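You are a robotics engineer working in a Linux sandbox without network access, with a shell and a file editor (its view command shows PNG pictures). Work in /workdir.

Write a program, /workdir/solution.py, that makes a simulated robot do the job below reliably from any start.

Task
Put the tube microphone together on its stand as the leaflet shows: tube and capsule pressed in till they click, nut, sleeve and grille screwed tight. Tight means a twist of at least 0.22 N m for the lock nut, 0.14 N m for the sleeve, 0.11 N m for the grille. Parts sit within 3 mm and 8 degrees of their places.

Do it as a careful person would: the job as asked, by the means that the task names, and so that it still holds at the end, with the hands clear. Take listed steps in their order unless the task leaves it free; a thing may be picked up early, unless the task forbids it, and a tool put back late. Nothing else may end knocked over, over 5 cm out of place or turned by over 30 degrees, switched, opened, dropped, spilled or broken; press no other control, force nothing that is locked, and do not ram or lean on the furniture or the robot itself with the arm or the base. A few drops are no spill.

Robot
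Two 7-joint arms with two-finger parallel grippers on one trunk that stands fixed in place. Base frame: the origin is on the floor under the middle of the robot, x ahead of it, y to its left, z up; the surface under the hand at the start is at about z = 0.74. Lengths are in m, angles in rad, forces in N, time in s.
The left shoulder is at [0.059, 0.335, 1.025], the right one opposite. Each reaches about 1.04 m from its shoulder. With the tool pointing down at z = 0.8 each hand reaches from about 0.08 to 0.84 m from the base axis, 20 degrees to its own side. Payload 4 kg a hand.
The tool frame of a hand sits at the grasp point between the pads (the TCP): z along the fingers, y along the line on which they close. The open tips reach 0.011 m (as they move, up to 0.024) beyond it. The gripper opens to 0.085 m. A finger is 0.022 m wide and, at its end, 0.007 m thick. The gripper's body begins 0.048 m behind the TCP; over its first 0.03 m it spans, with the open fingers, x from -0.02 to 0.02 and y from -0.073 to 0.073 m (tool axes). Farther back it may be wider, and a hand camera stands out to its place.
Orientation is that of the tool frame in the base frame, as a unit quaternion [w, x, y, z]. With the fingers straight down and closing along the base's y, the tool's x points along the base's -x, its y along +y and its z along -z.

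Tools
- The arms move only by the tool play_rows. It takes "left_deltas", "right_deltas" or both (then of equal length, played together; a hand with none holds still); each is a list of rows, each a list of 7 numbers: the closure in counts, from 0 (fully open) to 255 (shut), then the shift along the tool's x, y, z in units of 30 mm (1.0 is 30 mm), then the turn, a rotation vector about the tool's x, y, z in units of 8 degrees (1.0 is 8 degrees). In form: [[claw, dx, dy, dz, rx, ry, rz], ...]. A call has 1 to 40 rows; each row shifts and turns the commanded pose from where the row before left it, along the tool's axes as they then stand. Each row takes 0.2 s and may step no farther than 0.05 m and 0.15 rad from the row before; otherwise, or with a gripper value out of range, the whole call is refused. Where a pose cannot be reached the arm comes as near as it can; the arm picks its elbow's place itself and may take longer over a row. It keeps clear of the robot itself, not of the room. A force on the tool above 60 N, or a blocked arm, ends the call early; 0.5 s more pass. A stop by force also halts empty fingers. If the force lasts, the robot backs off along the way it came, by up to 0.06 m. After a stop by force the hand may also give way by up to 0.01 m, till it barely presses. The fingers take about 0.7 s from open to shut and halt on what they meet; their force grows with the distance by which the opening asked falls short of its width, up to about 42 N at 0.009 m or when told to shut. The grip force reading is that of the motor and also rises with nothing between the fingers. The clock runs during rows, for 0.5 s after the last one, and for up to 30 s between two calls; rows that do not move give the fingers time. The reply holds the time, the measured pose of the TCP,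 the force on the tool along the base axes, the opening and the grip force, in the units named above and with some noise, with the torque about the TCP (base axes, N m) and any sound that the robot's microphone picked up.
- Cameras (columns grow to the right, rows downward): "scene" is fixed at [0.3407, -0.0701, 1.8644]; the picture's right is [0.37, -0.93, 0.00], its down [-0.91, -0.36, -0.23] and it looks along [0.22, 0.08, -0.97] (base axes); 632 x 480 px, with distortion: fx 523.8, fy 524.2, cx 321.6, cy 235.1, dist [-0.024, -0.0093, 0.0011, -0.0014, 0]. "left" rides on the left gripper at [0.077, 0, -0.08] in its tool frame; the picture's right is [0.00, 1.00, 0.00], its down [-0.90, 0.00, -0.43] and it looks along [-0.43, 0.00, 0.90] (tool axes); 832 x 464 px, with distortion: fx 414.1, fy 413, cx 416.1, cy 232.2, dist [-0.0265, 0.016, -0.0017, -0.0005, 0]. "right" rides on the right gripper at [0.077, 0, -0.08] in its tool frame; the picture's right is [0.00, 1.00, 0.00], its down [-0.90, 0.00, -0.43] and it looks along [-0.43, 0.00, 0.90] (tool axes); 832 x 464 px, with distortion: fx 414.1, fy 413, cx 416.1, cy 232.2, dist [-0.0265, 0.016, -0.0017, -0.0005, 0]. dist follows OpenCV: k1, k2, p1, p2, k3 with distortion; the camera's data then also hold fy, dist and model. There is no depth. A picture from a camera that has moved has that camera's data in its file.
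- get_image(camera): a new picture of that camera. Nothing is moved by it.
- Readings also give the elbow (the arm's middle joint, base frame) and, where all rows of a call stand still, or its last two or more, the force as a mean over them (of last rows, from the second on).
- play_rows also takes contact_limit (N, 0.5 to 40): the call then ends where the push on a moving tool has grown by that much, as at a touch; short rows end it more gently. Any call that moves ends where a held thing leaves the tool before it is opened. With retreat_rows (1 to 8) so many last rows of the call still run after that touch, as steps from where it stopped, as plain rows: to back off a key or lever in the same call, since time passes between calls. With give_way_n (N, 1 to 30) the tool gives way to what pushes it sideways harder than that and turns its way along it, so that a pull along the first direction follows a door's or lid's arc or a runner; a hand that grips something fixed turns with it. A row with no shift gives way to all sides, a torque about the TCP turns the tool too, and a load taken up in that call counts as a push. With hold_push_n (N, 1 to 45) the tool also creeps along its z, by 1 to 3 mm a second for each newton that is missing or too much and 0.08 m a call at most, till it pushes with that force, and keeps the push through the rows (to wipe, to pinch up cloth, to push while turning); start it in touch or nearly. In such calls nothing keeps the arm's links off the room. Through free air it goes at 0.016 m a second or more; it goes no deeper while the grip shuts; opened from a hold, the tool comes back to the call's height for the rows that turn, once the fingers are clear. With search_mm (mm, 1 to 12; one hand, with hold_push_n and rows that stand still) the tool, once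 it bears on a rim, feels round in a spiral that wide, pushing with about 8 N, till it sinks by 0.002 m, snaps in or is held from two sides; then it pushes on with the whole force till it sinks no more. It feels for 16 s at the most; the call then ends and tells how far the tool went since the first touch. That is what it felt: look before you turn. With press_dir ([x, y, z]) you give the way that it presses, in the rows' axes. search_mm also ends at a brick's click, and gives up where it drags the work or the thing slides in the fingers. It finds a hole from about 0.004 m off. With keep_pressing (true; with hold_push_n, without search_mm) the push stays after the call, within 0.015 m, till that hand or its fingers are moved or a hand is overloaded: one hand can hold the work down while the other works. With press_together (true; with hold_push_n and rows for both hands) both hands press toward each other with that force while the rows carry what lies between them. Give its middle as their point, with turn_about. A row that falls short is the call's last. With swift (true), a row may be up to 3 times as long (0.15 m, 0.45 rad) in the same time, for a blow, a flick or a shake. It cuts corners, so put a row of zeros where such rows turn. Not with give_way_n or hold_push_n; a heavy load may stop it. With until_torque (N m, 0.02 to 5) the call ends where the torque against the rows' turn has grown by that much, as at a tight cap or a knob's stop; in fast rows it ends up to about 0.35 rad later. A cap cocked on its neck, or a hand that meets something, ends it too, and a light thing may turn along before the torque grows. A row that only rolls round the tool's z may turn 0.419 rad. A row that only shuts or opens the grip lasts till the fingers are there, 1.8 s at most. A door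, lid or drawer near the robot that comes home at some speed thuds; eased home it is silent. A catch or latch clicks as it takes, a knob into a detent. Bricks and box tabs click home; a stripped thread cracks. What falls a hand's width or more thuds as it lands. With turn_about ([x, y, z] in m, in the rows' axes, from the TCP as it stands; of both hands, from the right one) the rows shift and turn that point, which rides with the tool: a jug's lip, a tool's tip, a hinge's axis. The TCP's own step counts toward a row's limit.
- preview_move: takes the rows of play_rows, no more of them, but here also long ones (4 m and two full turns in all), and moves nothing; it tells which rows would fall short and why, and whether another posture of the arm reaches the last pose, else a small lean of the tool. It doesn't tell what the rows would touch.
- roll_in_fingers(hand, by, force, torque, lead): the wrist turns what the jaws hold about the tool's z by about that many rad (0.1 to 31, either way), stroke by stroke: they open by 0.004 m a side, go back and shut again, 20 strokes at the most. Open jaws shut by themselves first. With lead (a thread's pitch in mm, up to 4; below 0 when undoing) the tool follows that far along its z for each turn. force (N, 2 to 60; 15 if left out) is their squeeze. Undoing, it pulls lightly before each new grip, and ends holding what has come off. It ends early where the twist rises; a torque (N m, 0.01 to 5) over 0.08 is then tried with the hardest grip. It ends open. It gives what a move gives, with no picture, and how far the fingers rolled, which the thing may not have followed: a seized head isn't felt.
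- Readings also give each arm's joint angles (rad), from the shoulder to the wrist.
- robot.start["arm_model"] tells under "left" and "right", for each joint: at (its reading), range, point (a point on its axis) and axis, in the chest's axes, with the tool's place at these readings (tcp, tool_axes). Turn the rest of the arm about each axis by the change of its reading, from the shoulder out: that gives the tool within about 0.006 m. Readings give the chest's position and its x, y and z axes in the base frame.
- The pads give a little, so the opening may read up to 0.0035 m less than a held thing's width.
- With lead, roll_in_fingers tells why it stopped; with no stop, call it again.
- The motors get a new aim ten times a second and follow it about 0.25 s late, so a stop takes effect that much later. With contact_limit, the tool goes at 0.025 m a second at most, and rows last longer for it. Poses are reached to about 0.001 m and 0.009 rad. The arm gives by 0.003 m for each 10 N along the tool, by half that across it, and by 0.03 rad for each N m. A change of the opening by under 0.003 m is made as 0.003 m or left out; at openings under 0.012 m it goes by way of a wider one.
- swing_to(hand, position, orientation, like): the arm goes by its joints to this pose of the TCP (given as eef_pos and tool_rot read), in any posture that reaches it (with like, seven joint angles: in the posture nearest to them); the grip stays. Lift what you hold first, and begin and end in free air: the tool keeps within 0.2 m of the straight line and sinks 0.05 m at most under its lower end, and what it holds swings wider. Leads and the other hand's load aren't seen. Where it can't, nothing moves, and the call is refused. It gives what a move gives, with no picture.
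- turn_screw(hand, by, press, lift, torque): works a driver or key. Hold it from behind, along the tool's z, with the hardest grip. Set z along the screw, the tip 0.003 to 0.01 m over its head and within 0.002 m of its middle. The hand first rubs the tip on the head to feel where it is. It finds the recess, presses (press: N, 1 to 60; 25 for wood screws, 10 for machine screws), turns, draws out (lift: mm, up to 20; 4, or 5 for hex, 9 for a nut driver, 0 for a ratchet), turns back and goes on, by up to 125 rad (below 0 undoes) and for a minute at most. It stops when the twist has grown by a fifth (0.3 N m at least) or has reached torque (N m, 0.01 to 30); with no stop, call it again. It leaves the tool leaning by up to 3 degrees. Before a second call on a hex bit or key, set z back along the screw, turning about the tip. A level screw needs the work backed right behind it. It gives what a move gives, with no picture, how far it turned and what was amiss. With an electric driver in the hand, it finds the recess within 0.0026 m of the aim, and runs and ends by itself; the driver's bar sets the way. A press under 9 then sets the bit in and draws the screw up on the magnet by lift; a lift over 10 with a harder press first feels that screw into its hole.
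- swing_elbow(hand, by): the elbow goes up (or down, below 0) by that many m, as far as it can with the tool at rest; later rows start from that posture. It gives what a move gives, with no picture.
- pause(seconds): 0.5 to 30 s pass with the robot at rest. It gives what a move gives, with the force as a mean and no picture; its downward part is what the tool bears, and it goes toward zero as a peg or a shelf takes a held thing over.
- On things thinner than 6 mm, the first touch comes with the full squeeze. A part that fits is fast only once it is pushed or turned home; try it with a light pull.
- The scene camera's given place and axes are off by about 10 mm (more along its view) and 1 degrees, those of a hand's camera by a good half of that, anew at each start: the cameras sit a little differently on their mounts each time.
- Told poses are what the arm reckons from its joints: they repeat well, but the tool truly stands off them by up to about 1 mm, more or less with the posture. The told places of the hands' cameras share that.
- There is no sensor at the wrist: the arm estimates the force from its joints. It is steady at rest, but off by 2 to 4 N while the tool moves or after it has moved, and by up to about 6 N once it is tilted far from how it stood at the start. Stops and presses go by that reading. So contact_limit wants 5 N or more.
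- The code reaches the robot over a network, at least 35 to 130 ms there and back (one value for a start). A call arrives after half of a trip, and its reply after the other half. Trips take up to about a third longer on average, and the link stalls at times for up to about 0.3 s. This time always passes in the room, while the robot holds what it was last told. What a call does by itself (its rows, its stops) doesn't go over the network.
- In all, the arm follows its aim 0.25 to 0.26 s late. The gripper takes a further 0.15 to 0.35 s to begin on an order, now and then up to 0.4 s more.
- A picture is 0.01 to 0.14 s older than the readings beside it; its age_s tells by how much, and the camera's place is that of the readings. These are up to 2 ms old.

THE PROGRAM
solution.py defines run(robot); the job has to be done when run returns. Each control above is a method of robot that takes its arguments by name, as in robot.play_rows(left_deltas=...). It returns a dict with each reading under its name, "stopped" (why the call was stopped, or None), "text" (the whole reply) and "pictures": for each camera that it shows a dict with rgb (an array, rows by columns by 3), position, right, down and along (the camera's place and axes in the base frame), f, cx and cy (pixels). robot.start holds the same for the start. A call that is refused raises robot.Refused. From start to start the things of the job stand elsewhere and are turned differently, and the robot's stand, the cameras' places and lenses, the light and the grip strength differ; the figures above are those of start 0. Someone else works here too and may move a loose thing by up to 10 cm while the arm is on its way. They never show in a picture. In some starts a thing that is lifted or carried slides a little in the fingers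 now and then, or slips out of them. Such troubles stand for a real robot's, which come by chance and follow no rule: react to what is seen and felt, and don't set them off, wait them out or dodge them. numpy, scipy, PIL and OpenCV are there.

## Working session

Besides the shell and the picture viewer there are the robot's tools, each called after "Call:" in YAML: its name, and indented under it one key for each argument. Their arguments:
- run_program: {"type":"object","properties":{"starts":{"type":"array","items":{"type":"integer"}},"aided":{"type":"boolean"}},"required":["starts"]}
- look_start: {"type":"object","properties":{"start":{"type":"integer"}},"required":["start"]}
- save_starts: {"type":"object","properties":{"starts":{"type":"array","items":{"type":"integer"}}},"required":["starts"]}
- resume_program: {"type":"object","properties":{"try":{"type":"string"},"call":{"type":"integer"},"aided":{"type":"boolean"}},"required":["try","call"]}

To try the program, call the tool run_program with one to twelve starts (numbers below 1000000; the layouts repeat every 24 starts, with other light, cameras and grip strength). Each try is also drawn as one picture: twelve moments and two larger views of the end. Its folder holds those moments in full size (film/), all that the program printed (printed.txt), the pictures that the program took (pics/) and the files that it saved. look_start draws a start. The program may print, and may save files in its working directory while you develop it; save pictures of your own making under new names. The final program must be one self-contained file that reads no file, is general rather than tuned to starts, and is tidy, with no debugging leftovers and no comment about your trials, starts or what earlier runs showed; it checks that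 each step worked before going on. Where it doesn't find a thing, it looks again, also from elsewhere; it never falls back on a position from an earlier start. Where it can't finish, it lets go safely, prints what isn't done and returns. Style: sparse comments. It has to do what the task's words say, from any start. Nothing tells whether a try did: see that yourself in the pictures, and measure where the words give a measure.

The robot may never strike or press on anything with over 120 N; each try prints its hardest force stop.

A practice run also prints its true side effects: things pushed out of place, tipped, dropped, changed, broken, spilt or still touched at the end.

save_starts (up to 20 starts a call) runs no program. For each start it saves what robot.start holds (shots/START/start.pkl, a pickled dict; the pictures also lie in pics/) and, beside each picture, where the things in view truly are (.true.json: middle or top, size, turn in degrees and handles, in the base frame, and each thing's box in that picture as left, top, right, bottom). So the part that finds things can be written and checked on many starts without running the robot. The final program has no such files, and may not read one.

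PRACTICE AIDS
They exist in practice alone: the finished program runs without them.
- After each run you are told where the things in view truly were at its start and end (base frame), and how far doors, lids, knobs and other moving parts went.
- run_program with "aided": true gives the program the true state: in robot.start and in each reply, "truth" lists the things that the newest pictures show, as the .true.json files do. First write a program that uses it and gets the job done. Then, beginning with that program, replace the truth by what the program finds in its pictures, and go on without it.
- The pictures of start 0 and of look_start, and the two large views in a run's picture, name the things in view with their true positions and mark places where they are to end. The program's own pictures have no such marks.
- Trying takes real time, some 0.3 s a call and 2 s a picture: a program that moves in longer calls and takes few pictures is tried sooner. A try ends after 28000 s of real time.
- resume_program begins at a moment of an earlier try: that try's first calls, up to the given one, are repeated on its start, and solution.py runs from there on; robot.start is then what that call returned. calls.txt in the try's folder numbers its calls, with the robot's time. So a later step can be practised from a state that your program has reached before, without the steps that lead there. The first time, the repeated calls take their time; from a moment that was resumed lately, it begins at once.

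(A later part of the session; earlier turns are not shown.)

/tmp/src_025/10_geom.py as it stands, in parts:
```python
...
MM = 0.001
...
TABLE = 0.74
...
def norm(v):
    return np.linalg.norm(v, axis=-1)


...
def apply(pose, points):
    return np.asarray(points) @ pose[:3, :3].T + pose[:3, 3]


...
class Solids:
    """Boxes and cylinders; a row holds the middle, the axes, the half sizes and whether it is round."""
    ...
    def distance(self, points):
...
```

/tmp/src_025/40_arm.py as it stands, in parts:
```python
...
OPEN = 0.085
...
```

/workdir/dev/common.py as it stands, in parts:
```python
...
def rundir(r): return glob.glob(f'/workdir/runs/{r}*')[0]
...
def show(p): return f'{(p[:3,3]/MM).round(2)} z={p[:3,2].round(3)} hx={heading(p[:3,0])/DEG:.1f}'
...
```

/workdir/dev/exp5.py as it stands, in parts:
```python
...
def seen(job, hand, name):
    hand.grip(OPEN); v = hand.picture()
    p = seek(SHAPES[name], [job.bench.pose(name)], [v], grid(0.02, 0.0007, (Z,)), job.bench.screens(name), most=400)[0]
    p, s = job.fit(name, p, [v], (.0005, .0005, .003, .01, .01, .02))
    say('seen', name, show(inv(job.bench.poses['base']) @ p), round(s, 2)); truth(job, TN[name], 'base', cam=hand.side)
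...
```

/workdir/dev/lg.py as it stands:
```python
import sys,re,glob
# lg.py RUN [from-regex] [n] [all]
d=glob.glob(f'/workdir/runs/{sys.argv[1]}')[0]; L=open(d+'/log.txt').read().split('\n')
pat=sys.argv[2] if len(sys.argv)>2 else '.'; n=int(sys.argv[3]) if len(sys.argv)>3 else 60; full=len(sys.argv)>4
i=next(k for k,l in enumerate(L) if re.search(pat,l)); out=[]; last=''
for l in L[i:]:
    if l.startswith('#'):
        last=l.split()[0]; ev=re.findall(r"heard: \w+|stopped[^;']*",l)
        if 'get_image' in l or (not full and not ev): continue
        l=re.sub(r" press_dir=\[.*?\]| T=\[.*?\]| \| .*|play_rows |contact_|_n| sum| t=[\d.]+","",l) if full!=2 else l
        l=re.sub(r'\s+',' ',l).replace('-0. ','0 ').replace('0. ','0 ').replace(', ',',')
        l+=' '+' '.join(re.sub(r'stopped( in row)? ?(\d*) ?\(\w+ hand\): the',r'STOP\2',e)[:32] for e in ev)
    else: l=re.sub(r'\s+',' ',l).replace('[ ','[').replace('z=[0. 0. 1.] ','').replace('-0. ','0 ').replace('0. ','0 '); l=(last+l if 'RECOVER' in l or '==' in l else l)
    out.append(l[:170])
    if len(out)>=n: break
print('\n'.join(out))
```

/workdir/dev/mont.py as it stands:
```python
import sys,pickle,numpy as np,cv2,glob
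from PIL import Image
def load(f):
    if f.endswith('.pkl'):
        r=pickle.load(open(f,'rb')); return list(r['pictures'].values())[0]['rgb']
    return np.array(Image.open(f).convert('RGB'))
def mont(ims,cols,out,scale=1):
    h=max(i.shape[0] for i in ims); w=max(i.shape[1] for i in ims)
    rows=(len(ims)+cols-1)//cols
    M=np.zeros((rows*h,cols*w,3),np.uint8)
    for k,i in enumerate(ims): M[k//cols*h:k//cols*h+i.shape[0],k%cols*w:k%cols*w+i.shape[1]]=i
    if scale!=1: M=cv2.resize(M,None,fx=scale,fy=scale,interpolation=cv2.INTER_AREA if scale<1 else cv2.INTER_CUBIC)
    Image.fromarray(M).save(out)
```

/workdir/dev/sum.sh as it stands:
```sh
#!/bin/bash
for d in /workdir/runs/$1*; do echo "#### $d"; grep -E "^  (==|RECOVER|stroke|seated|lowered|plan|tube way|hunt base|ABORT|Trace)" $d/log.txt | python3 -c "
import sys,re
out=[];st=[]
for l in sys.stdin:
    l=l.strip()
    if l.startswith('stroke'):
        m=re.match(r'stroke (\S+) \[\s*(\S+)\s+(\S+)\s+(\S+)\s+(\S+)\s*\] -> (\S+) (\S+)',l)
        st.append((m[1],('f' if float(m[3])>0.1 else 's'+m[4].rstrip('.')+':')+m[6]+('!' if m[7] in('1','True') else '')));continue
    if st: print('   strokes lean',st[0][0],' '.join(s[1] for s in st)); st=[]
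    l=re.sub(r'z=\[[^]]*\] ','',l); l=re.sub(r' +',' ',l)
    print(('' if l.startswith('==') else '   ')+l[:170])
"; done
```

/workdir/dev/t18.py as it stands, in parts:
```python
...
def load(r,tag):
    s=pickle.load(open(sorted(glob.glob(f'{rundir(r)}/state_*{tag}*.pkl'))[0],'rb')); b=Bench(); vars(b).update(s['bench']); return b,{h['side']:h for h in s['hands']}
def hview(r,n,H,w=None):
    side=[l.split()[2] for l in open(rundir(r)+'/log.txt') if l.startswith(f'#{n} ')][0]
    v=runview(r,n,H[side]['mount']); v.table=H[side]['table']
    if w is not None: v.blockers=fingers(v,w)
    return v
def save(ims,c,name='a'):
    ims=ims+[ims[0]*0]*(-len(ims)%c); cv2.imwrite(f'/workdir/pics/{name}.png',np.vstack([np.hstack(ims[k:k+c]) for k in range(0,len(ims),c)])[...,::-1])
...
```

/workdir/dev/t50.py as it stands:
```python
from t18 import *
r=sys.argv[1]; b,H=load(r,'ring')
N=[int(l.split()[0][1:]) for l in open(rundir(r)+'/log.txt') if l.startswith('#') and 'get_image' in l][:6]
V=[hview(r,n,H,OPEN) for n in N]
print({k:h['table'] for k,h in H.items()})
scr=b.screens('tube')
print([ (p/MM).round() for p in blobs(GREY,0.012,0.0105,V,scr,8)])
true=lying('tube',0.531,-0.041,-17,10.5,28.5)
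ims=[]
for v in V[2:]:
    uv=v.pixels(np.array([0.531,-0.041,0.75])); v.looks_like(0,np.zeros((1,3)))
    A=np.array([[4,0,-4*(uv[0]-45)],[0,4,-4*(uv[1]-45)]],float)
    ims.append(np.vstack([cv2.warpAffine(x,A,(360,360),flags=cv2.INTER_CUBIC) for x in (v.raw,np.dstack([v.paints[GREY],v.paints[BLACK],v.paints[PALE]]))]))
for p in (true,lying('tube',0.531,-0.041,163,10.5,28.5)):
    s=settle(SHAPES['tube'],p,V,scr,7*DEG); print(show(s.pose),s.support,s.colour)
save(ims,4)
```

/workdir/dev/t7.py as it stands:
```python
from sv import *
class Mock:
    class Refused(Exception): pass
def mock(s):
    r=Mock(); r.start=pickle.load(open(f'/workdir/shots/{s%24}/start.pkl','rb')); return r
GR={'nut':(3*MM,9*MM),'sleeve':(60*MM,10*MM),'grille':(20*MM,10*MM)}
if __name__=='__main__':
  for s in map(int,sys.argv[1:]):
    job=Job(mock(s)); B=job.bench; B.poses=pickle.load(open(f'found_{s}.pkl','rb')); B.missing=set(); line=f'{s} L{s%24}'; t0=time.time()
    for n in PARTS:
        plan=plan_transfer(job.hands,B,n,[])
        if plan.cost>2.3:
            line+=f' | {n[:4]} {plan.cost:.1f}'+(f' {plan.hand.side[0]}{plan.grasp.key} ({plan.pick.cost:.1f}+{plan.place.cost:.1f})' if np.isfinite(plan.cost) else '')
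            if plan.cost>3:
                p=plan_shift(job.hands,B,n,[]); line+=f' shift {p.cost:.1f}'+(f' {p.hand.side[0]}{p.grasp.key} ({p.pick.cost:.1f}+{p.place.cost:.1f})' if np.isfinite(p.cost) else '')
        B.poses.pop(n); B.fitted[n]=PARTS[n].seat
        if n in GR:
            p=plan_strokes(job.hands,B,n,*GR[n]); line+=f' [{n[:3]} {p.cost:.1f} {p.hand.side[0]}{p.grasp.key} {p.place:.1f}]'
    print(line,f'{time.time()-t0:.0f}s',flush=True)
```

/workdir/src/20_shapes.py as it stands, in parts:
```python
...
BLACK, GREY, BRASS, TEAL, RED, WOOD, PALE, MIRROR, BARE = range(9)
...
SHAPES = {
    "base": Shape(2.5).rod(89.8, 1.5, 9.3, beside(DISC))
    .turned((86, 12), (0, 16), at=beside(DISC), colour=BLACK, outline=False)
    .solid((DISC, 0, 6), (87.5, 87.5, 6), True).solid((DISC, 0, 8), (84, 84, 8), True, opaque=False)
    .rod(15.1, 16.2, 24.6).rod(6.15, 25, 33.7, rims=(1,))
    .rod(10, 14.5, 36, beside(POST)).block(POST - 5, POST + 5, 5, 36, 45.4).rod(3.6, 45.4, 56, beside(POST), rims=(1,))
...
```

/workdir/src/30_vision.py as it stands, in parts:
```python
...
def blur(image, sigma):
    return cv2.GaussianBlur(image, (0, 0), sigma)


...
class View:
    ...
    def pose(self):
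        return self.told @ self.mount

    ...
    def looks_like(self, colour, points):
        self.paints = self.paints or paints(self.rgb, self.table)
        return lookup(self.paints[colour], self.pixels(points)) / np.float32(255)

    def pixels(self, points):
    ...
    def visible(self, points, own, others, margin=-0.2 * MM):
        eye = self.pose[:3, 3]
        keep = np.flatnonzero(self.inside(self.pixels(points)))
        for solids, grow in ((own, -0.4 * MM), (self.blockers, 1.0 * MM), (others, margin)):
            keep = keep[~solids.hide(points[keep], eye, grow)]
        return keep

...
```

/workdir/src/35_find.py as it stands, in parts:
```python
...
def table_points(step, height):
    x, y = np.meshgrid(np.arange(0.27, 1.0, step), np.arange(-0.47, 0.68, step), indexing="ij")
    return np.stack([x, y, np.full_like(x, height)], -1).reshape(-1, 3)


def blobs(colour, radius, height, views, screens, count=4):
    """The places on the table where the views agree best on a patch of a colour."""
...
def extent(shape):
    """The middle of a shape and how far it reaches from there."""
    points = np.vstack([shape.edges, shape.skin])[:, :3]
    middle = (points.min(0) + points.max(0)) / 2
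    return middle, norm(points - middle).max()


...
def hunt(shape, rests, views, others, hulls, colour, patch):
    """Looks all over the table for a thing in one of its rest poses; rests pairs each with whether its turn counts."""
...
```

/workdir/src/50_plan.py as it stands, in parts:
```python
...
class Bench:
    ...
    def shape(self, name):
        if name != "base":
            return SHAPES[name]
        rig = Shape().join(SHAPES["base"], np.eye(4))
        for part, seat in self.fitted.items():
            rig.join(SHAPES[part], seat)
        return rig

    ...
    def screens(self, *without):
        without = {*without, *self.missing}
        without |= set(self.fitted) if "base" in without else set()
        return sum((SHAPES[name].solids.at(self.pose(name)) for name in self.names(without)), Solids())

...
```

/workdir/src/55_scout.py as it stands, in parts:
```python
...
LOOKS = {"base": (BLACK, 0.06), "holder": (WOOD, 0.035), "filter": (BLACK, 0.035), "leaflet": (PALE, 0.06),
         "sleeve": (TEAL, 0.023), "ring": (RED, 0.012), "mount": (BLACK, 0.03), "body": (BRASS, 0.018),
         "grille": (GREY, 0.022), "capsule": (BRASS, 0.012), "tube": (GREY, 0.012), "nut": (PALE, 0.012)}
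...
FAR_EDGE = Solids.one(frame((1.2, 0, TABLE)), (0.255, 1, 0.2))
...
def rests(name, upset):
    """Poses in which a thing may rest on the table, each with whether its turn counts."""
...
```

View /workdir/pics/a.png

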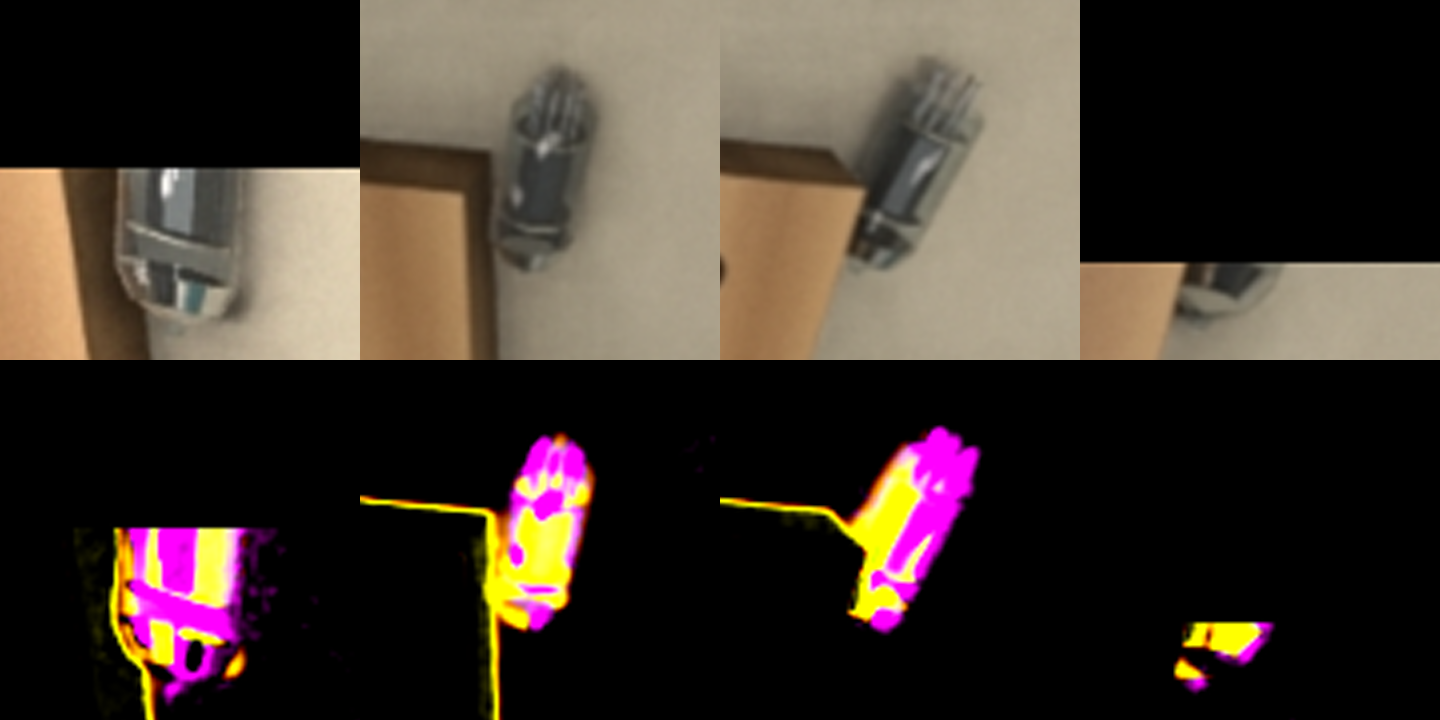

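```bash
cd /workdir/dev; cat >> t50.py <<'E'
import common
_s=common.settle
def st(shape,pose,*a,**k):
    s=_s(shape,pose,*a,**k); core=(shape.spots[::5,:3]+extent(shape)[0])/2
    print('  settle',show(pose),'->',show(s.pose),round(s.support,2),round(s.colour,2),hulls.distance(apply(s.pose,core)).min()); return s
common.settle=st
hulls=b.hulls('tube','nut')+FAR_EDGE
s=hunt(SHAPES['tube'],rests('tube',False),V,b.screens('tube','nut'),hulls,*LOOKS['tube']); print(s.pose is not None and show(s.pose),s.support,s.colour)
print([ (p/MM).round() for p in blobs(GREY,0.012,0.0105,V,b.screens('tube','nut'),8)])
E
python3 t50.py 029_start242
```

```text
{'left': array([180.1214, 164.026 , 138.9335], dtype=float32), 'right': array([151.697 , 141.8274, 119.9689], dtype=float32)}
[array([522., -38., 750.]), array([ 998., -198.,  750.]), array([ 998., -226.,  750.]), array([ 998., -374.,  750.]), array([ 998., -254.,  750.]), array([ 998., -170.,  750.]), array([ 998., -282.,  750.]), array([ 998., -346.,  750.])]
[502.93 -31.46 750.47] z=[ 0.951 -0.309  0.   ] hx=-17.5 0.38541813217939136 0.8757352658680507
[553.66 -47.94 750.47] z=[-0.951  0.309  0.   ] hx=105.8 0.3643932972571486 0.9096891263636148
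  settle [723.83 115.18 750.5 ] z=[-0. -1.  0.] hx=90.0 -> [724.91 115.13 750.46] z=[-0.028 -1.    -0.   ] hx=-89.5 0.11 0.61 0.06180137812516228
  settle [724.87  61.9  750.5 ] z=[0. 1. 0.] hx=-90.0 -> [723.68  61.9  750.44] z=[-0.002  1.    -0.   ] hx=91.2 0.11 0.59 0.06208111520151668
  settle [716.07 113.23 750.5 ] z=[ 0.259 -0.966  0.   ] hx=105.0 -> [720.62 113.67 750.47] z=[ 0.228 -0.974 -0.   ] hx=-76.5 0.1 0.64 0.056850844912618576
  settle [1000.07 -254.07  750.5 ] z=[-0. -1.  0.] hx=90.0 -> [1000.25 -258.74  750.5 ] z=[-0.068 -0.998  0.   ] hx=86.7 0.18 0.97 -0.05739065258346987
  settle [1000.07 -306.35  750.5 ] z=[0. 1. 0.] hx=-90.0 -> [1000.06 -304.58  750.5 ] z=[-0.05   0.999  0.   ] hx=-89.9 0.15 0.97 -0.057849126225785086
  settle [ 993.3  -305.46  750.5 ] z=[0.259 0.966 0.   ] hx=-105.0 -> [ 997.37 -310.59  750.5 ] z=[ 0.046  0.999 -0.   ] hx=90.1 0.18 0.97 -0.05861328539906696
  settle [1000.07 -277.32  750.5 ] z=[0. 1. 0.] hx=-90.0 -> [ 999.2  -273.86  750.5 ] z=[-0.019  1.    -0.   ] hx=92.3 0.21 0.97 -0.05810864629449697
  settle [ 992.27 -223.85  750.5 ] z=[ 0.259 -0.966  0.   ] hx=105.0 -> [ 989.74 -230.62  750.5 ] z=[ 0.39  -0.921  0.   ] hx=115.1 0.06 0.97 -0.06345340946429057
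  settle [1000.07 -222.96  750.5 ] z=[-0. -1.  0.] hx=90.0 -> [1000.13 -229.73  750.5 ] z=[-0.051 -0.999  0.   ] hx=88.5 0.17 0.97 -0.05786166555479555
  settle [ 993.3  -321.04  750.5 ] z=[0.259 0.966 0.   ] hx=-105.0 -> [ 989.21 -315.95  750.5 ] z=[ 0.25   0.968 -0.   ] hx=75.3 0.09 0.97 -0.057764403118033214
  settle [1000.07 -321.93  750.5 ] z=[0. 1. 0.] hx=-90.0 -> [ 998.49 -316.17  750.5 ] z=[-0.003  1.    -0.   ] hx=92.2 0.18 0.97 -0.05796105295801024
  settle [ 993.3  -270.54  750.5 ] z=[ 0.259 -0.966  0.   ] hx=105.0 -> [ 992.05 -273.17  750.5 ] z=[ 0.252 -0.968 -0.   ] hx=-98.0 0.07 0.97 -0.060650004154972126
[720.62 113.67 750.47] z=[ 0.228 -0.974 -0.   ] hx=-76.5 0.1049747997846996 0.642134848605381
[array([522., -38., 750.]), array([ 998., -198.,  750.]), array([ 998., -226.,  750.]), array([ 998., -374.,  750.]), array([ 998., -254.,  750.]), array([ 998., -170.,  750.]), array([ 998., -282.,  750.]), array([ 998., -346.,  750.])]
```

```bash
cd /workdir/dev; cat > t51.py <<'E'
from t18 import *
import common
r=sys.argv[1]; b,H=load(r,'ring')
N=[int(l.split()[0][1:]) for l in open(rundir(r)+'/log.txt') if l.startswith('#') and 'get_image' in l][:6]
V=[hview(r,n,H,OPEN) for n in N]
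scr=b.screens('tube','nut')
for hgt in (0.0105,0.0165):
  step=0.004; points=table_points(step,TABLE+hgt); found=[v.looks_like(GREY,points) for v in V]
  live=np.flatnonzero(np.max(found,0)>0.3); total,seen=np.zeros(len(points)),np.full(len(points),0.3)
  near=norm(points[:,:2]-(0.528,-0.04))<0.02
  for v,values in zip(V,found):
    eye=v.pose[:3,3]; behind=eye+(points[live]-eye)*(eye[2]-TABLE)/(eye[2]-TABLE-hgt); keep=live[v.visible(behind,Solids(),scr,5*MM)]
    total[keep]+=values[keep]; seen[keep]+=1; print(near[keep].sum(), values[keep][near[keep]].mean().round(2) if near[keep].any() else '',end=' | ')
  ev=blur(((total/seen)**2).reshape(len(np.unique(points[:,0])),-1),0.6*0.012/step).ravel()
  print('\n',hgt,ev[near].max(),ev[points[:,0]>0.98].max(),ev[norm(points[:,:2]-(0.724,0.087))<0.02].max())
E
python3 t51.py 029_start242; cat t11.py; grep -n "hunt tube" ../runs/029*/log.txt | cut -c1-170
```

```text
0  | 0  | 17 0.94 | 49 0.83 | 44 0.88 | 0  | 
 0.0105 0.6000149159097969 0.5802332344622843 0.5449217029491316
0  | 0  | 15 0.97 | 48 0.83 | 52 0.68 | 0  | 
 0.0165 0.54681895262594 0.5905742146018678 0.619434627772408
from t7 import *
R=pickle.load(open('sv_truth.pkl','rb'))
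for s in map(int,sys.argv[1:]):
    V,T=load_survey(s); V=V[:6]; mounts,poses=R[s]; job=Job(mock(s)); B=job.bench; t0=time.time()
    views={h:[v for v in V if v.cam==h.side] for h in job.hands}
    job.first_sight(views); line=f'{s} {time.time()-t0:.0f}s base {apart(B.poses["base"],poses["base"])[0]/MM:.1f} '+' '.join(f'{apart(h.mount,mounts[h.side])[0]/MM:.1f}' for h in job.hands)
    log={}; h0=job.hunt
    job.hunt=lambda n,v,u: log.setdefault(n,h0(n,v,u))
    job.review(V,False)
    for n,g in log.items():
        if g.pose is None: line+=f' | {n} NONE'; continue
        p=g.pose; m=extent(SHAPES[n])[0]
        d=norm(apply(p,m)-apply(poses[n],m))/MM if n in poses else 0; ax=2 if n in('sleeve','grille','capsule','tube','ring','nut','body') else 0; a=np.degrees(np.arccos(np.clip(p[:3,ax]@poses[n][:3,ax],-1,1))) if n in poses else 0
        if d>4 or a>6 or g.support<0.2 or g.colour<0.7: line+=f' | {n[:4]} {g.support:.2f} {g.colour:.2f}'+(f' **{d:.0f}mm {a:.0f}d' if d>4 or a>6 else '')
    print(line,B.missing,f'{time.time()-t0:.0f}s',flush=True)
../runs/029_start242/log.txt:30:  hunt tube [720.2 113.1 750.5] z=[ 0.105 -0.994 -0.   ] hx=-84.4 sup 0.11 col 0.59 NO
../runs/029_start242/log.txt:47:  hunt tube False sup 0.00 col 0.00 NO
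../runs/029_start242/log.txt:63:  hunt tube False sup 0.00 col 0.00 NO
../runs/029_start242/log.txt:190:  hunt tube [656.8  79.6 750.5] z=[ 0.594  0.804 -0.   ] hx=69.3 sup 0.11 col 0.71
../runs/029_start247/log.txt:29:  hunt tube [683.  -97.1 750.5] z=[-0.886 -0.464  0.   ] hx=27.6 sup 0.20 col 0.93
../runs/029_start247/log.txt:283:  hunt tube [683.6 -98.3 750.5] z=[-0.907 -0.422  0.   ] hx=29.6 sup 0.30 col 0.93
../runs/029_start247/log.txt:292:  hunt tube [681.9 -95.3 750.5] z=[-0.854 -0.521  0.   ] hx=41.4 sup 0.25 col 0.84
../runs/029_start247/log.txt:318:  hunt tube [ 538.5 -321.   750.5] z=[ 0.998  0.057 -0.   ] hx=0.9 sup 0.17 col 0.96
../runs/029_start247/log.txt:325:  hunt tube [ 598.3 -318.   750.5] z=[-0.997 -0.071 -0.   ] hx=-176.0 sup 0.34 col 0.86
../runs/029_start252/log.txt:29:  hunt tube [573.1 129.6 751. ] z=[-0.999  0.051 -0.   ] hx=174.4 sup 0.45 col 0.92
../runs/029_start252/log.txt:284:  hunt tube [573.9 128.9 750.5] z=[-0.999  0.043  0.   ] hx=-7.1 sup 0.53 col 0.87
../runs/029_start252/log.txt:291:  hunt tube [573.7 128.4 750.5] z=[-0.999  0.052 -0.   ] hx=172.6 sup 0.65 col 0.87
../runs/029_start263/log.txt:30:  hunt tube [ 576.3 -111.2  750.2] z=[0.738 0.675 0.   ] hx=-131.9 sup 0.29 col 0.83
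../runs/029_start263/log.txt:266:  hunt tube [ 574.3 -109.4  750.5] z=[ 0.758  0.652 -0.   ] hx=44.2 sup 0.46 col 0.91
../runs/029_start263/log.txt:276:  hunt tube [ 573.7 -109.9  750.5] z=[0.76 0.65 0.  ] hx=-138.3 sup 0.32 col 0.91
../runs/029_start263/log.txt:375:  hunt tube [617.3 348.5 750.6] z=[0.702 0.712 0.   ] hx=-120.3 sup 0.65 col 0.91
../runs/029_start263/log.txt:382:  hunt tube [617.3 348.8 750.5] z=[ 0.701  0.713 -0.   ] hx=48.3 sup 0.60 col 0.88
../runs/029_start278/log.txt:28:  hunt tube [ 710.5 -100.4  750.3] z=[-0.935  0.354 -0.   ] hx=165.4 sup 0.32 col 0.88
../runs/029_start278/log.txt:233:  hunt tube [711.3 -99.6 750.5] z=[-0.933  0.36   0.   ] hx=-19.9 sup 0.43 col 0.90
../runs/029_start278/log.txt:242:  hunt tube [709.3 -98.7 750.5] z=[-0.945  0.328  0.   ] hx=-21.0 sup 0.48 col 0.88
../runs/029_start284/log.txt:30:  hunt tube [590.   16.  750.4] z=[ 0.356  0.934 -0.   ] hx=81.6 sup 0.37 col 0.87
../runs/029_start284/log.txt:236:  hunt tube [588.8  16.5 750.5] z=[0.362 0.932 0.   ] hx=-109.7 sup 0.27 col 0.92
../runs/029_start284/log.txt:243:  hunt tube [589.1  16.7 750.5] z=[ 0.354  0.935 -0.   ] hx=69.7 sup 0.52 col 0.84
```

```bash
cd /workdir; grep -hE "^#(7[0-3]) " runs/029_start242/log.txt | cut -c1-330; for s in 252 247; do echo "## $s"; grep -nE "limit of|60 N|too high|above" runs/029_start$s/log.txt | cut -c1-420 | head; done; grep -c . runs/029_start252/printed.txt; grep -iE "force" runs/029_start252/calls.txt | head -3
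```

```text
#70 get_image left
#71 play_rows 5 rows claw 99 sum [-0.    0.01  1.33  0.    0.    0.  ] contact_limit=8 t=246.3 pos=[0.6651, 0.167, 0.7683] F=[-1.4, 2.2, -0.3] T=[-0.38, -0.19, -0.17] w=0.0523 g=0.1
#72 play_rows 1 rows claw 183 sum [0. 0. 0. 0. 0. 0.] t=248.3 pos=[0.6648, 0.167, 0.7692] F=[-2.0, 2.2, 0.3] T=[-0.35, -0.28, -0.15] w=0.0335 g=0.1
#73 play_rows 1 rows claw 99 sum [0. 0. 0. 0. 0. 0.] t=249.5 pos=[0.6648, 0.1671, 0.7692] F=[-0.1, 1.8, 1.6] T=[-0.26, -0.03, -0.21] w=0.0526 g=0.1
## 252
## 247
2
```

```bash
cd /workdir; dev/sum.sh 029_start252 | cut -c1-150
```

```text
#### /workdir/runs/029_start252
== ring real 196s
   plan ring 1.1 left (-20, 0) direct open 52 1s
   plan ring 0.3 left (-20, 0) direct open 52 0s
   lowered ring 0.1
   seated ring [-0.1 -0.3 -0.1] hx=0.0 sup 0.53 col 0.96 1 False
== mount real 231s
   plan mount 0.4 left (0, 0) direct open 77 0s
   plan mount -0.3 left (0, 0) direct open 77 0s
   lowered mount 1.0
   seated mount [-0. 0.1 0.4] hx=-0.1 sup 0.34 col 0.94 1 False
== nut real 279s
   plan nut 0.9 left (10, 0) direct open 52 0s
   plan nut 0.4 left (10, 0) direct open 52 0s
   lowered nut 7.2
   seated nut [-0.1 0. 7.1] hx=-0.0 sup 0.42 col 0.06 NO 1 False
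   seated nut [-0.1 -0.4 6.9] hx=-0.0 sup 0.42 col 0.96 2 False
   seated nut [ 0. -0.4 6.8] hx=-0.0 sup 0.42 col 0.96 2 True
   strokes lean 25 f2.09 f2.09 f2.09 f2.09 f2.09 f2.09 f2.09 f2.09 f2.09 f2.09 f2.09 f2.09 f2.09 f2.09 f2.09 f2.09 f2.09 f1.49 s5:0.79! s5:0.0! s5:0.3
   seated nut [-0. -0.1 -1.5] hx=0.0 sup 0.53 col 0.95 1 False
== body real 555s
   plan body 1.2 left (20, 0) direct open 70 1s
   plan body 0.7 left (20, 0) direct open 70 1s
   lowered body 0.6
   seated body [ 0.1 -0.1 0.9] hx=0.0 sup 0.69 col 0.87 1 False
== tube real 592s
   tube way kept [574.9 128.6 751.1] hx=175.7
   plan tube 0.7 left (75, 0) direct open 45 0s
   plan tube -0.0 left (75, 0) direct open 45 0s
   lowered tube 0.2
   seated tube [ 0.5 0.1 -0.3] hx=-0.0 sup 0.75 col 0.90 1 False
== sleeve real 648s
   plan sleeve 2.6 right (-120, 0) SHIFT open 70 3s
   plan sleeve 1.7 right (-120, 0) SHIFT open 70 3s
   lowered sleeve -2.4
== sleeve real 692s
   plan sleeve 1.0 right (75, 0) direct open 70 0s
   plan sleeve 0.2 right (75, 0) direct open 70 0s
   lowered sleeve 4.4
   seated sleeve [-0. -0.3 4. ] hx=-0.0 sup 0.56 col 0.88 1 False
   strokes lean 0 f4.89 f4.89 f4.89 f3.59 s18:0.39! s18:-0.0! s18:0.3
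   seated sleeve [0.5 0.9 0.7] hx=-0.0 sup 0.47 col 0.88 1 False
== capsule real 877s
   plan capsule 1.4 right (60, 0) direct open 48 0s
   plan capsule 0.6 right (60, 0) direct open 48 0s
   lowered capsule 1.1
   seated capsule [0. 0.6 0.7] hx=0.0 sup 0.42 col 0.96 1 False
   lowered None 1.6
   seated capsule [-0.3 -0.7 0.2] hx=-0.0 sup 0.46 col 0.96 1 False
== grille real 956s
   plan grille 0.6 left (75, 0) direct open 70 0s
   plan grille -0.0 left (75, 0) direct open 70 0s
   lowered grille 3.7
   seated grille [-0.3 0.3 3.1] hx=-0.0 sup 0.56 col 0.86 1 False
   strokes lean 16 f2.17 f2.17 f2.17 f2.17 f2.17 f2.17 f2.17 f2.17 f0.89 s17:0.05! s17:0.4! s17:0.3
   seated grille [ 0.5 -0.2 0.3] hx=0.0 sup 0.40 col 0.95 1 False
== filter real 1149s
   plan filter 1.0 left (75, 0) direct open 36 2s
   plan filter 0.4 left (75, 0) direct open 36 0s
   lowered filter 14.1
   seated filter [0.1 0.3 0.5] hx=-0.2 sup 0.32 col 0.90 1 False
   RECOVER None
```

```bash
cd /workdir; for s in 252 247; do echo "## $s"; grep -oE "stopped[^']*'" runs/029_start$s/log.txt | sed -E 's/[0-9.]+/N/g' | sort | uniq -c | cut -c1-200; done; python3 dev/lg.py 029_start252 "== capsule" 50 all | tail -32
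```

```text
## 252
     16 stopped in row N (left hand)'
      9 stopped in row N (left hand): the force on the tool changed by as much as was asked; the commanded pose now lies on the row'
      1 stopped in row N (left hand): the force on the tool passed its limit at N N (the readings are from after the stop); the commanded pose is now the measured one'
      6 stopped in row N (left hand): the torque grew by the amount asked; the commanded pose is now the measured one'
      3 stopped in row N (right hand)'
      3 stopped in row N (right hand): the force on the tool changed by as much as was asked; the commanded pose now lies on the row'
## 247
     16 stopped in row N (left hand)'
      8 stopped in row N (left hand): the force on the tool changed by as much as was asked; the commanded pose now lies on the row'
      1 stopped in row N (left hand): the force on the tool passed its limit at N N (the readings are from after the stop); the commanded pose is now the measured one'
      1 stopped in row N (left hand): the held thing left the tool; the commanded pose is now the measured one'
      6 stopped in row N (left hand): the torque grew by the amount asked; the commanded pose is now the measured one'
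      4 stopped in row N (right hand)'
      4 stopped in row N (right hand): the force on the tool changed by as much as was asked; the commanded pose now lies on the row'
#291 swing_to right pos=[0.6052,0.2096,1.0146] F=[-0.1,-1.3,-0.1] w=0.0239 g=42.1 
 held capsule slid [0 0 -0.2] turned [0 0 -0.] sup [0.46 0.38]
 base moved [-0.7 2.3 -0.2] -0.0 sup [0.47 0.53 0.58] [0.2 -0.1 78.7] 
#293 swing_to right pos=[0.666,0.1151,0.9746] F=[-1.0,0.3,-0.5] w=0.0239 g=41.9 
 held capsule slid [-0.1 0 0.1] turned [0 0 0.] sup [0.43 0.36]
 base moved [0.1 -0.1 -0.1] -0.0 sup [0.47 0.47 0.54] [0.3 -0.1 78.7] 
#295 3 rows claw 219 [-0.81 0 0.47 0 0 0 ] limit=10 pos=[0.6659,0.1152,0.946] F=[-0.4,0.3,3.0] w=0.0239 g=41.7 
 held capsule slid [0 0 -0.1] turned [0 0 0.] sup [0.49 0.26]
 base moved [0 0 -0.] 0.0 sup [0.44 0.4 0.52] [0.3 -0.1 78.7] 
#297 1 rows claw 219 [-0.26 0 0.15 0 0 0 ] limit=10 pos=[0.6661,0.1149,0.9368] F=[-0.4,0.0,1.4] w=0.0239 g=42.2 
#298 11 rows claw 219 [-0.43 0 0.25 0 0 0 ] limit=6 pos=[0.666,0.1154,0.9293] F=[-2.0,-0.9,2.2] w=0.0239 g=41.7 STOP10 force on the tool changed stopped in row 10 (right 
 lowered capsule 1.1
#299 19 rows claw 219 [-0.55 0 0.31 0 0 0 ] limit=25 pos=[0.6663,0.1158,0.9284] F=[-4.7,-3.7,20.3] w=0.0239 g=42.0 
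#300 1 rows claw 141 [0 0 0 0 0 0.] pos=[0.6656,0.1154,0.9288] F=[-1.9,-1.0,0.2] w=0.0384 g=0.0 
#301 3 rows claw 141 [ 0 0.02 -1.69 0 0 0 ] limit=10 pos=[0.6212,0.1187,0.9352] F=[0.5,-0.4,-0.8] w=0.0384 g=0.1 
#302 1 rows claw 141 [ 0.54 -0.03 -0.28 0.04 0.16 0.06] limit=10 pos=[0.622,0.1197,0.9533] F=[-1.0,-0.1,-0.4] w=0.0384 g=0.1 
 seated capsule [0 0.6 0.7] z=[0.002 0.003 1. ] hx=0.0 sup 0.42 col 0.96 1 False
#304 swing_to right pos=[0.3855,-0.3422,1.0545] F=[0.7,0.0,-1.4] w=0.0384 g=0.1 
#305 swing_to right pos=[0.3686,-0.3411,1.0586] F=[1.3,-2.2,0.5] w=0.0384 g=0.1 
#306 swing_to right pos=[0.2696,-0.5211,1.0995] F=[1.3,1.6,0.6] w=0.0384 g=0.0 
#307 swing_to left pos=[0.678,0.1173,1.0011] F=[-1.7,-0.1,-0.2] w=0.0581 g=0.0 
 base moved [1.1 -2. 0.1] 0.0 sup [0.33 0.4 0.38] [0.3 0.9 78.7] 
#309 1 rows claw 255 [0 0 0 0 0 0.] pos=[0.6772,0.1181,1.0012] F=[-0.3,-1.0,0.2] w=0.0 g=33.5 
#310 3 rows claw 255 [ 0.24 0.01 1.37 0 0 0 ] limit=10 pos=[0.6785,0.1173,0.9594] F=[-1.5,0.4,0.6] w=0.0 g=33.0 
#311 10 rows claw 255 [0.1 0 0.46 0 0 0 ] limit=6 pos=[0.6789,0.117,0.953] F=[-1.0,-0.3,1.6] w=0.0 g=33.6 STOP10 force on the tool changed stopped in row 10 (left hand)
 lowered None 1.6
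#312 24 rows claw 255 [ 0.16 0 0.75 0 0 0 ] limit=30 pos=[0.6791,0.1174,0.9518] F=[-7.4,2.7,26.3] w=0.0 g=32.2 
#313 29 rows claw 255 [ 0.21 -0.01 0.94 0 0 0 ] limit=40 pos=[0.6827,0.1164,0.953] F=[-2.3,-0.4,4.3] w=0.0 g=33.8 heard: snap STOP29 force on the tool passed  stopped in 
#314 3 rows claw 255 [-0.26 -0.06 -1.6 0.16 0.2 -0.04] limit=10 pos=[0.679,0.1175,0.9995] F=[-1.4,0.9,0.6] w=0.0 g=34.0 
#315 1 rows claw 105 [0 0 0 0 0 0.] pos=[0.679,0.1174,0.9996] F=[-1.3,0.8,0.5] w=0.0498 g=0.0 
 seated capsule [-0.3 -0.7 0.2] z=[0 -0.003 1. ] hx=-0.0 sup 0.46 col 0.96 1 False
#317 pause seconds=0.5 
```

```bash
cd /workdir; grep -B4 -A2 "passed its limit" runs/029_start247/log.txt | cut -c1-230; dev/sum.sh 029_start247 | cut -c1-150 | sed -n 10,70p
```

```text
#305 play_rows 3 rows claw 255 sum [-0.01  0.05  1.39  0.    0.    0.  ] contact_limit=10 t=857.7 pos=[0.6298, 0.0858, 0.9598] F=[-0.2, 0.9, -1.1] T=[0.06, -0.04, 0.21] w=0.0 g=31.0
#306 play_rows 10 rows claw 255 sum [-0.    0.    0.47  0.    0.    0.  ] contact_limit=6 t=860.5 pos=[0.6301, 0.0854, 0.9514] F=[0.1, -0.7, 0.3] T=[0.24, 0.08, 0.2] w=0.0 g=29.6 | ["stopped in row 10 (left hand): the force on the
  lowered None -0.8
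#307 play_rows 22 rows claw 255 sum [0.   0.   0.71 0.   0.   0.  ] contact_limit=30 t=865.5 pos=[0.6309, 0.0851, 0.9508] F=[-5.2, 1.8, 29.0] T=[0.34, 0.27, 0.19] w=0.0 g=30.6
#308 play_rows 29 rows claw 255 sum [ 0.01 -0.01  0.95  0.    0.    0.  ] contact_limit=40 t=871.2 pos=[0.6332, 0.085, 0.9504] F=[-1.4, 1.4, 3.0] T=[-0.07, 0.0, 0.15] w=0.0 g=29.8 | ['heard: snap', 'stops so far: 1, the hardest at
#309 play_rows 3 rows claw 255 sum [ 0.05 -0.06 -1.73  0.15  0.11  0.02] contact_limit=10 t=873.8 pos=[0.6301, 0.0856, 1.0008] F=[0.9, 0.3, -0.8] T=[0.11, 0.19, 0.06] w=0.0 g=30.3 | ['stops so far: 1, the hardest at 61 N'] ['stops
#310 play_rows 1 rows claw 105 sum [0. 0. 0. 0. 0. 0.] t=875.2 pos=[0.6301, 0.0855, 1.0005] F=[0.8, 0.3, -1.2] T=[0.1, 0.17, 0.09] w=0.0504 g=0.0 | ['stops so far: 1, the hardest at 61 N'] ['stops so far']
   lowered mount 0.7
   seated mount [-0.3 0. 0.5] hx=-0.1 sup 0.34 col 0.95 1 False
== nut real 264s
   plan nut 0.6 left (0, 0) direct open 52 0s
   plan nut 0.1 left (0, 0) direct open 52 0s
   RECOVER it is not where it was
== nut real 272s
   plan nut 0.7 left (0, 0) direct open 52 0s
   plan nut 0.2 left (0, 0) direct open 52 0s
   RECOVER it is not where it was
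== nut real 297s
   plan nut 0.7 left (0, 0) direct open 52 0s
   plan nut 0.2 left (0, 0) direct open 52 0s
   lowered nut 8.4
   seated nut [0.4 0. 9. ] hx=-0.0 sup 0.46 col 0.95 1 False
   strokes lean 0 f4.89 f4.89 f4.89 f4.89 f4.89 f4.89 f4.89 f2.89 s5:0.64! s5:0.08! s5:0.3
   seated nut [-0.3 0.2 1.2] hx=0.0 sup 0.17 col 0.94 1 False
== body real 526s
   plan body 1.2 left (10, 0) direct open 70 1s
   plan body 0.7 left (10, 0) direct open 70 0s
   lowered body 0.9
   seated body [-0.6 0.1 0.5] hx=-0.0 sup 0.35 col 0.94 1 False
== tube real 558s
   tube way kept [684.3 -99.1 750.5] hx=28.1
   plan tube 2.8 right ('ends', -1) SHIFT open 71 1s
   plan tube 4.4 right ('ends', -1) SHIFT open 81 1s
   lowered tube -3.0
== tube real 602s
   tube way kept [ 598.2 -316.1 750.5] hx=1.1
   plan tube 0.8 right (75, 0) direct open 45 0s
   plan tube 0.3 right (75, 0) direct open 45 0s
   lowered tube -0.3
   seated tube [-0.3 -0. -0.7] hx=0.0 sup 0.24 col 0.74 1 False
== sleeve real 652s
   plan sleeve 0.7 right (75, 0) direct open 70 0s
   plan sleeve 0.1 right (75, 0) direct open 70 0s
   lowered sleeve 3.8
   seated sleeve [-0.1 0.4 3.5] hx=-0.0 sup 0.28 col 0.78 1 False
   strokes lean 0 f4.89 f4.89 f4.89 f3.59 s18:0.28! s18:0.12! s18:0.3
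   seated sleeve [-0.1 0.5 0.2] hx=-0.0 sup 0.47 col 0.69 1 False
== capsule real 818s
   plan capsule 1.3 right (75, 0) direct open 48 0s
   plan capsule 0.5 right (75, 0) direct open 48 0s
   lowered capsule 0.1
   seated capsule [-0.1 0.1 1.8] hx=-0.0 sup 0.34 col 0.89 1 False
   lowered None -0.8
   seated capsule [ 0.3 -0.3 0.1] hx=0.0 sup 0.56 col 0.96 1 False
== grille real 899s
   plan grille 1.8 left (-75, 0) direct open 70 0s
   plan grille 1.0 left (-75, 0) direct open 70 0s
   lowered grille 3.8
   seated grille [ 0.1 -0.1 4.2] hx=-0.0 sup 0.28 col 0.83 1 False
   strokes lean 0 f4.89 f4.89 f4.89 f3.59 s17:0.55! s17:0.03! s17:0.3
   seated grille [0.3 0.6 1.1] hx=-0.0 sup 0.43 col 0.87 1 False
== filter real 1072s
   plan filter 1.0 left (75, 0) direct open 36 2s
   plan filter 0.2 left (75, 0) direct open 36 0s
   lowered filter 13.6
   seated filter [ 0. -0.3 0.3] hx=-1.4 sup 0.36 col 0.90 1 False
   RECOVER None
```

```bash
cd /workdir; python3 dev/lg.py 029_start247 "== nut" 24; python3 dev/lg.py 029_start263 "== tube" 60 | tail -52
```

```text
 == nut real 264s
 plan nut 0.6 left (0, 0) direct open 52 0s
 hunt nut [483.5 -2.9 740 ] z=[0 0 1.] hx=0.0 sup 0.36 col 0.95
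 spot nut [483.5 -2.9 740 ] z=[0 0 1.] hx=0.0 moved [0.7 0.2 0 ] 0.0 sup 0.37 col 0.95 [0.37]
 spot sleeve [527. -66.8 762.9] z=[-0.452 -0.892 0 ] hx=-119.9 moved [0.7 0.2 0 ] 0.3 sup 0.38 col 0.80 [0.38]
 plan nut 0.1 left (0, 0) direct open 52 0s
 spot nut [483.2 -3.3 740 ] z=[0 0 1.] hx=0.0 moved [-0.3 -0.4 0 ] 0.0 sup 0.10 col 0.53 NO [0.1]
#79 RECOVER it is not where it was
#82 == nut real 272s
 hunt nut [483.1 -3. 740 ] z=[0 0 1.] hx=-0.0 sup 0.59 col 0.97
 hunt nut [483.3 -3.1 740.1] hx=-0.0 sup 0.38 col 0.97
 plan nut 0.7 left (0, 0) direct open 52 0s
 hunt nut [483.2 -2.9 740 ] z=[0 0 1.] hx=-0.0 sup 0.25 col 0.79
 spot nut [483.2 -2.9 740.1] hx=-0.0 moved [-0.1 0.2 0 ] 0.0 sup 0.25 col 0.79 [0.25]
 spot sleeve [527.1 -66.9 762.9] z=[-0.456 -0.89 0 ] hx=-118.2 moved [0.1 -0.1 0 ] 0.2 sup 0.38 col 0.96 [0.38]
 plan nut 0.2 left (0, 0) direct open 52 0s
 spot nut [483.2 -3. 740.1] hx=-0.0 moved [0 -0.1 0 ] 0.0 sup 0.28 col 0.21 NO [0.28]
#95 RECOVER it is not where it was
#98 == nut real 297s
 hunt nut [483.2 -2.9 739.9] z=[0 0 1.] hx=0.0 sup 0.61 col 0.97
 hunt nut [483.1 -3. 739.9] z=[0 0 1.] hx=0.0 sup 0.38 col 0.97
 plan nut 0.7 left (0, 0) direct open 52 0s
 hunt nut [483.2 -2.9 740 ] z=[0 0 1.] hx=-0.0 sup 0.34 col 0.88
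 spot nut [483.1 -2.9 739.9] z=[0 0 1.] hx=0.0 moved [0 0.2 0 ] 0.0 sup 0.36 col 0.88 [0.36]
 spot holder [638.6 -152. 739.8] hx=7.8 moved [0.1 0 -0.1] 0.1 sup 0.36 col 0.83 [0.36]
 spot filter in holder True 0.44
 plan tube 3.9 left (90, 0) direct open 29 1s
 spot tube [614.4 -74.4 750.2] z=[-0.762 -0.648 0 ] hx=-143.3 moved [0.3 0.2 0 ] 0.8 sup 0.34 col 0.97 [0.34]
 held tube slid [0 0 -0.1] turned [0 0 -0.] sup [0.32 0.31]
 held tube slid [0 0 -0.] turned [0 0 0.] sup [0.44 0.51]
 base moved [-0.4 -0.3 -0.2] -0.0 sup [0.24 0.35 0.41] [0.2 0.3 40 ] 
 held tube slid [0 0 0.1] turned [0 0 -0.] sup [0.34 0.4 ]
 base moved [-0.1 -0.1 -0.1] -0.0 sup [0.34 0.55 0.47] [0.3 0.4 40 ] 
 held tube slid [0 0 0.] turned [0 0 0.] sup [0.36 0.38]
 base moved [-0.2 0 0 ] -0.0 sup [0.35 0.22 0.43] [0.4 0.4 40 ] 
#198 11 rows claw 228 [-0.52 0.01 0 0 0 0 ] limit=6 pos=[0.6578,0.1253,0.8587] F=[-3.4,1.0,6.1] w=0.0209 g=41.8 STOP7 force on the tool changed  stopped in row 7 (left ha
 lowered tube 6.1
 held tube slid [0 0 -0.] turned [0 0 0.] sup [0.34 0.38]
#200 9 rows claw 228 [-0.4 0.01 0.01 0.01 -0.01 -0.02] limit=9 pos=[0.6579,0.1254,0.8584] F=[-3.2,0.0,6.0] w=0.0209 g=42.0 STOP7 force on the tool changed  stopped in row
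 lowered tube 5.8
 held tube slid [0 0 -0.1] turned [0 0 0.] sup [0.52 0.38]
 base moved [-0.2 0.6 -0.1] -0.0 sup [0.26 0.32 0.36] [0.6 0.9 40 ] 
 held tube slid [0 0 0.1] turned [0 0 -0.] sup [0.35 0.35]
 base moved [-0.1 -0.3 0 ] -0.0 sup [0.32 0.43 0.37] [0.7 1.1 40 ] 
 held tube slid [0 0 0.] turned [0 0 -0.] sup [0.35 0.35]
 base moved [-0.1 -0.1 0 ] -0.0 sup [0.33 0.24 0.35] [0.8 1.2 40 ] 
#211 11 rows claw 228 [-0.53 0 0 0 0 0 ] limit=6 pos=[0.6572,0.1269,0.8582] F=[-2.0,-0.8,5.9] w=0.0209 g=41.8 STOP7 force on the tool changed  stopped in row 7 (left hand
 lowered tube 5.7
 held tube slid [0 0 -0.1] turned [0 0 0.] sup [0.37 0.41]
#213 8 rows claw 228 [-0.39 0 0.02 0.02 -0.06 -0.02] limit=9 pos=[0.6573,0.1266,0.8584] F=[-2.5,-0.4,4.9] w=0.0209 g=41.4 STOP6 force on the tool changed  stopped in row 
 lowered tube 5.9
 held tube slid [0 0 -0.1] turned [0 0 0.] sup [0.39 0.51]
 base moved [0 -0.6 -0.2] -0.0 sup [0.35 0.4 0.41] [0.8 1.2 40 ] 
 held tube slid [0 0 0.1] turned [0 0 -0.] sup [0.39 0.27]
 base moved [0.2 -0.5 -0.2] 0.0 sup [0.35 0.47 0.42] [0.7 1.1 40 ] 
 held tube slid [0 0 0.] turned [0 0 0.] sup [0.35 0.37]
 base moved [0 0 -0.1] 0.0 sup [0.34 0.18 0.39] [0.7 1.1 40 ] 
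#224 11 rows claw 228 [-0.53 0 0 0 0 0 ] limit=6 pos=[0.6576,0.1256,0.8584] F=[-3.9,-0.2,5.3] w=0.0209 g=41.8 STOP7 force on the tool changed  stopped in row 7 (left hand
 lowered tube 6.4
 held tube slid [0 0 -0.] turned [0 0 -0.] sup [0.28 0.38]
#226 9 rows claw 228 [-0.41 0.01 0.02 0 -0.02 -0.03] limit=9 pos=[0.658,0.1249,0.8583] F=[-4.0,-0.6,5.8] w=0.0209 g=42.0 STOP6 force on the tool changed  stopped in row 6
 lowered tube 6.3
#229 RECOVER it does not go onto its seat
 held tube slid [0 0 -0.1] turned [0 0 -0.] sup [0.34 0.31]
 lowered tube -2.9
#237 == tube real 758s
 hunt tube [617.3 348.5 750.6] z=[0.702 0.712 0 ] hx=-120.3 sup 0.65 col 0.91
 spot tube [654.6 386.5 750.6] z=[-0.699 -0.715 0 ] hx=-118.0 moved [4.4 -3.7 0.1] 0.6 sup 0.53 col 0.86 [0.53]
 tube way FLIPPED [616.8 347.9 750.6] z=[0.699 0.715 0 ] hx=62.0
 plan tube 0.7 left (75, 0) direct open 45 0s
 hunt tube [617.3 348.8 750.5] z=[0.701 0.713 0 ] hx=48.3 sup 0.60 col 0.88
 spot tube [617.4 348.9 750.6] z=[0.7 0.714 0 ] hx=53.7 moved [0.5 1. 0 ] 0.1 sup 0.62 col 0.87 [0.62]
 plan tube -0.0 left (75, 0) direct open 45 0s
 spot tube [617.6 348.9 750.5] z=[0.699 0.715 0 ] hx=52.4 moved [0.3 0 0 ] 0.0 sup 0.68 col 0.84 [0.68]
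 held tube slid [-0.1 -0.1 0.2] turned [0 0 0.] sup [0.58 0.52]
 held tube slid [0 0 -0.] turned [0 0 -0.] sup [0.52 0.39]
```

```bash
cd /workdir; python3 dev/lg.py 029_start263 "== tube" 9; cd dev; cat > t52.py <<'E'
from t18 import *
def crop(r,n,p,half,size=400,g=0.7):
    b,H=load(r,'ring'); v=hview(r,n,H); uv=v.pixels(np.array(p)); z=size/2/half
    return cv2.warpAffine((255*(v.raw/255.)**g).astype(np.uint8),np.array([[z,0,-z*(uv[0]-half)],[0,z,-z*(uv[1]-half)]],float),(size,size),flags=cv2.INTER_CUBIC)
def calls(r,a,b): return [n for n in (int(l.split()[0][1:]) for l in open(rundir(r)+'/log.txt') if l.startswith('#') and 'get_image' in l) if a<=n<=b]
if __name__=='__main__':
    print(calls('029_start247',70,106),calls('029_start263',172,190))
    ims=[crop('029_start247',n,(0.483,-0.003,0.75),70) for n in calls('029_start247',70,106) if n in (79,95) or n>102][:4]
    ims+=[crop('029_start263',n,(0.597,-0.091,0.75),100) for n in calls('029_start263',172,190)][:4]
    save(ims,4)
E
python3 t52.py
```

```text
 == tube real 557s
 hunt tube [574.3 -109.4 750.5] z=[0.758 0.652 0 ] hx=44.2 sup 0.46 col 0.91
 spot tube [574.1 -110.1 750.2] z=[0.748 0.663 0 ] hx=-139.1 moved [-2.3 1.1 0 ] 0.9 sup 0.41 col 0.93 [0.41]
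 tube way FLIPPED [619.4 -69.9 750.2] z=[-0.748 -0.663 0 ] hx=40.9
 plan tube 2.6 left (75, 1) direct open 29 1s
 hunt tube [573.7 -109.9 750.5] z=[0.76 0.65 0 ] hx=-138.3 sup 0.32 col 0.91
 spot tube [614.1 -74.7 750.2] z=[-0.753 -0.658 0 ] hx=-143.6 moved [-5.3 -4.7 0 ] 0.4 sup 0.25 col 0.97 [0.25]
 spot holder [638.5 -152. 739.9] hx=7.7 moved [-0.8 1.8 -0.2] 0.5 sup 0.35 col 0.83 [0.35]
 spot holder [638.6 -152. 739.8] hx=7.8 moved [0.1 0 -0.1] 0.1 sup 0.36 col 0.83 [0.36]
[73, 77, 79, 84, 86, 88, 90, 93, 95, 100, 102, 104, 106] [173, 179, 183, 187, 190]
```

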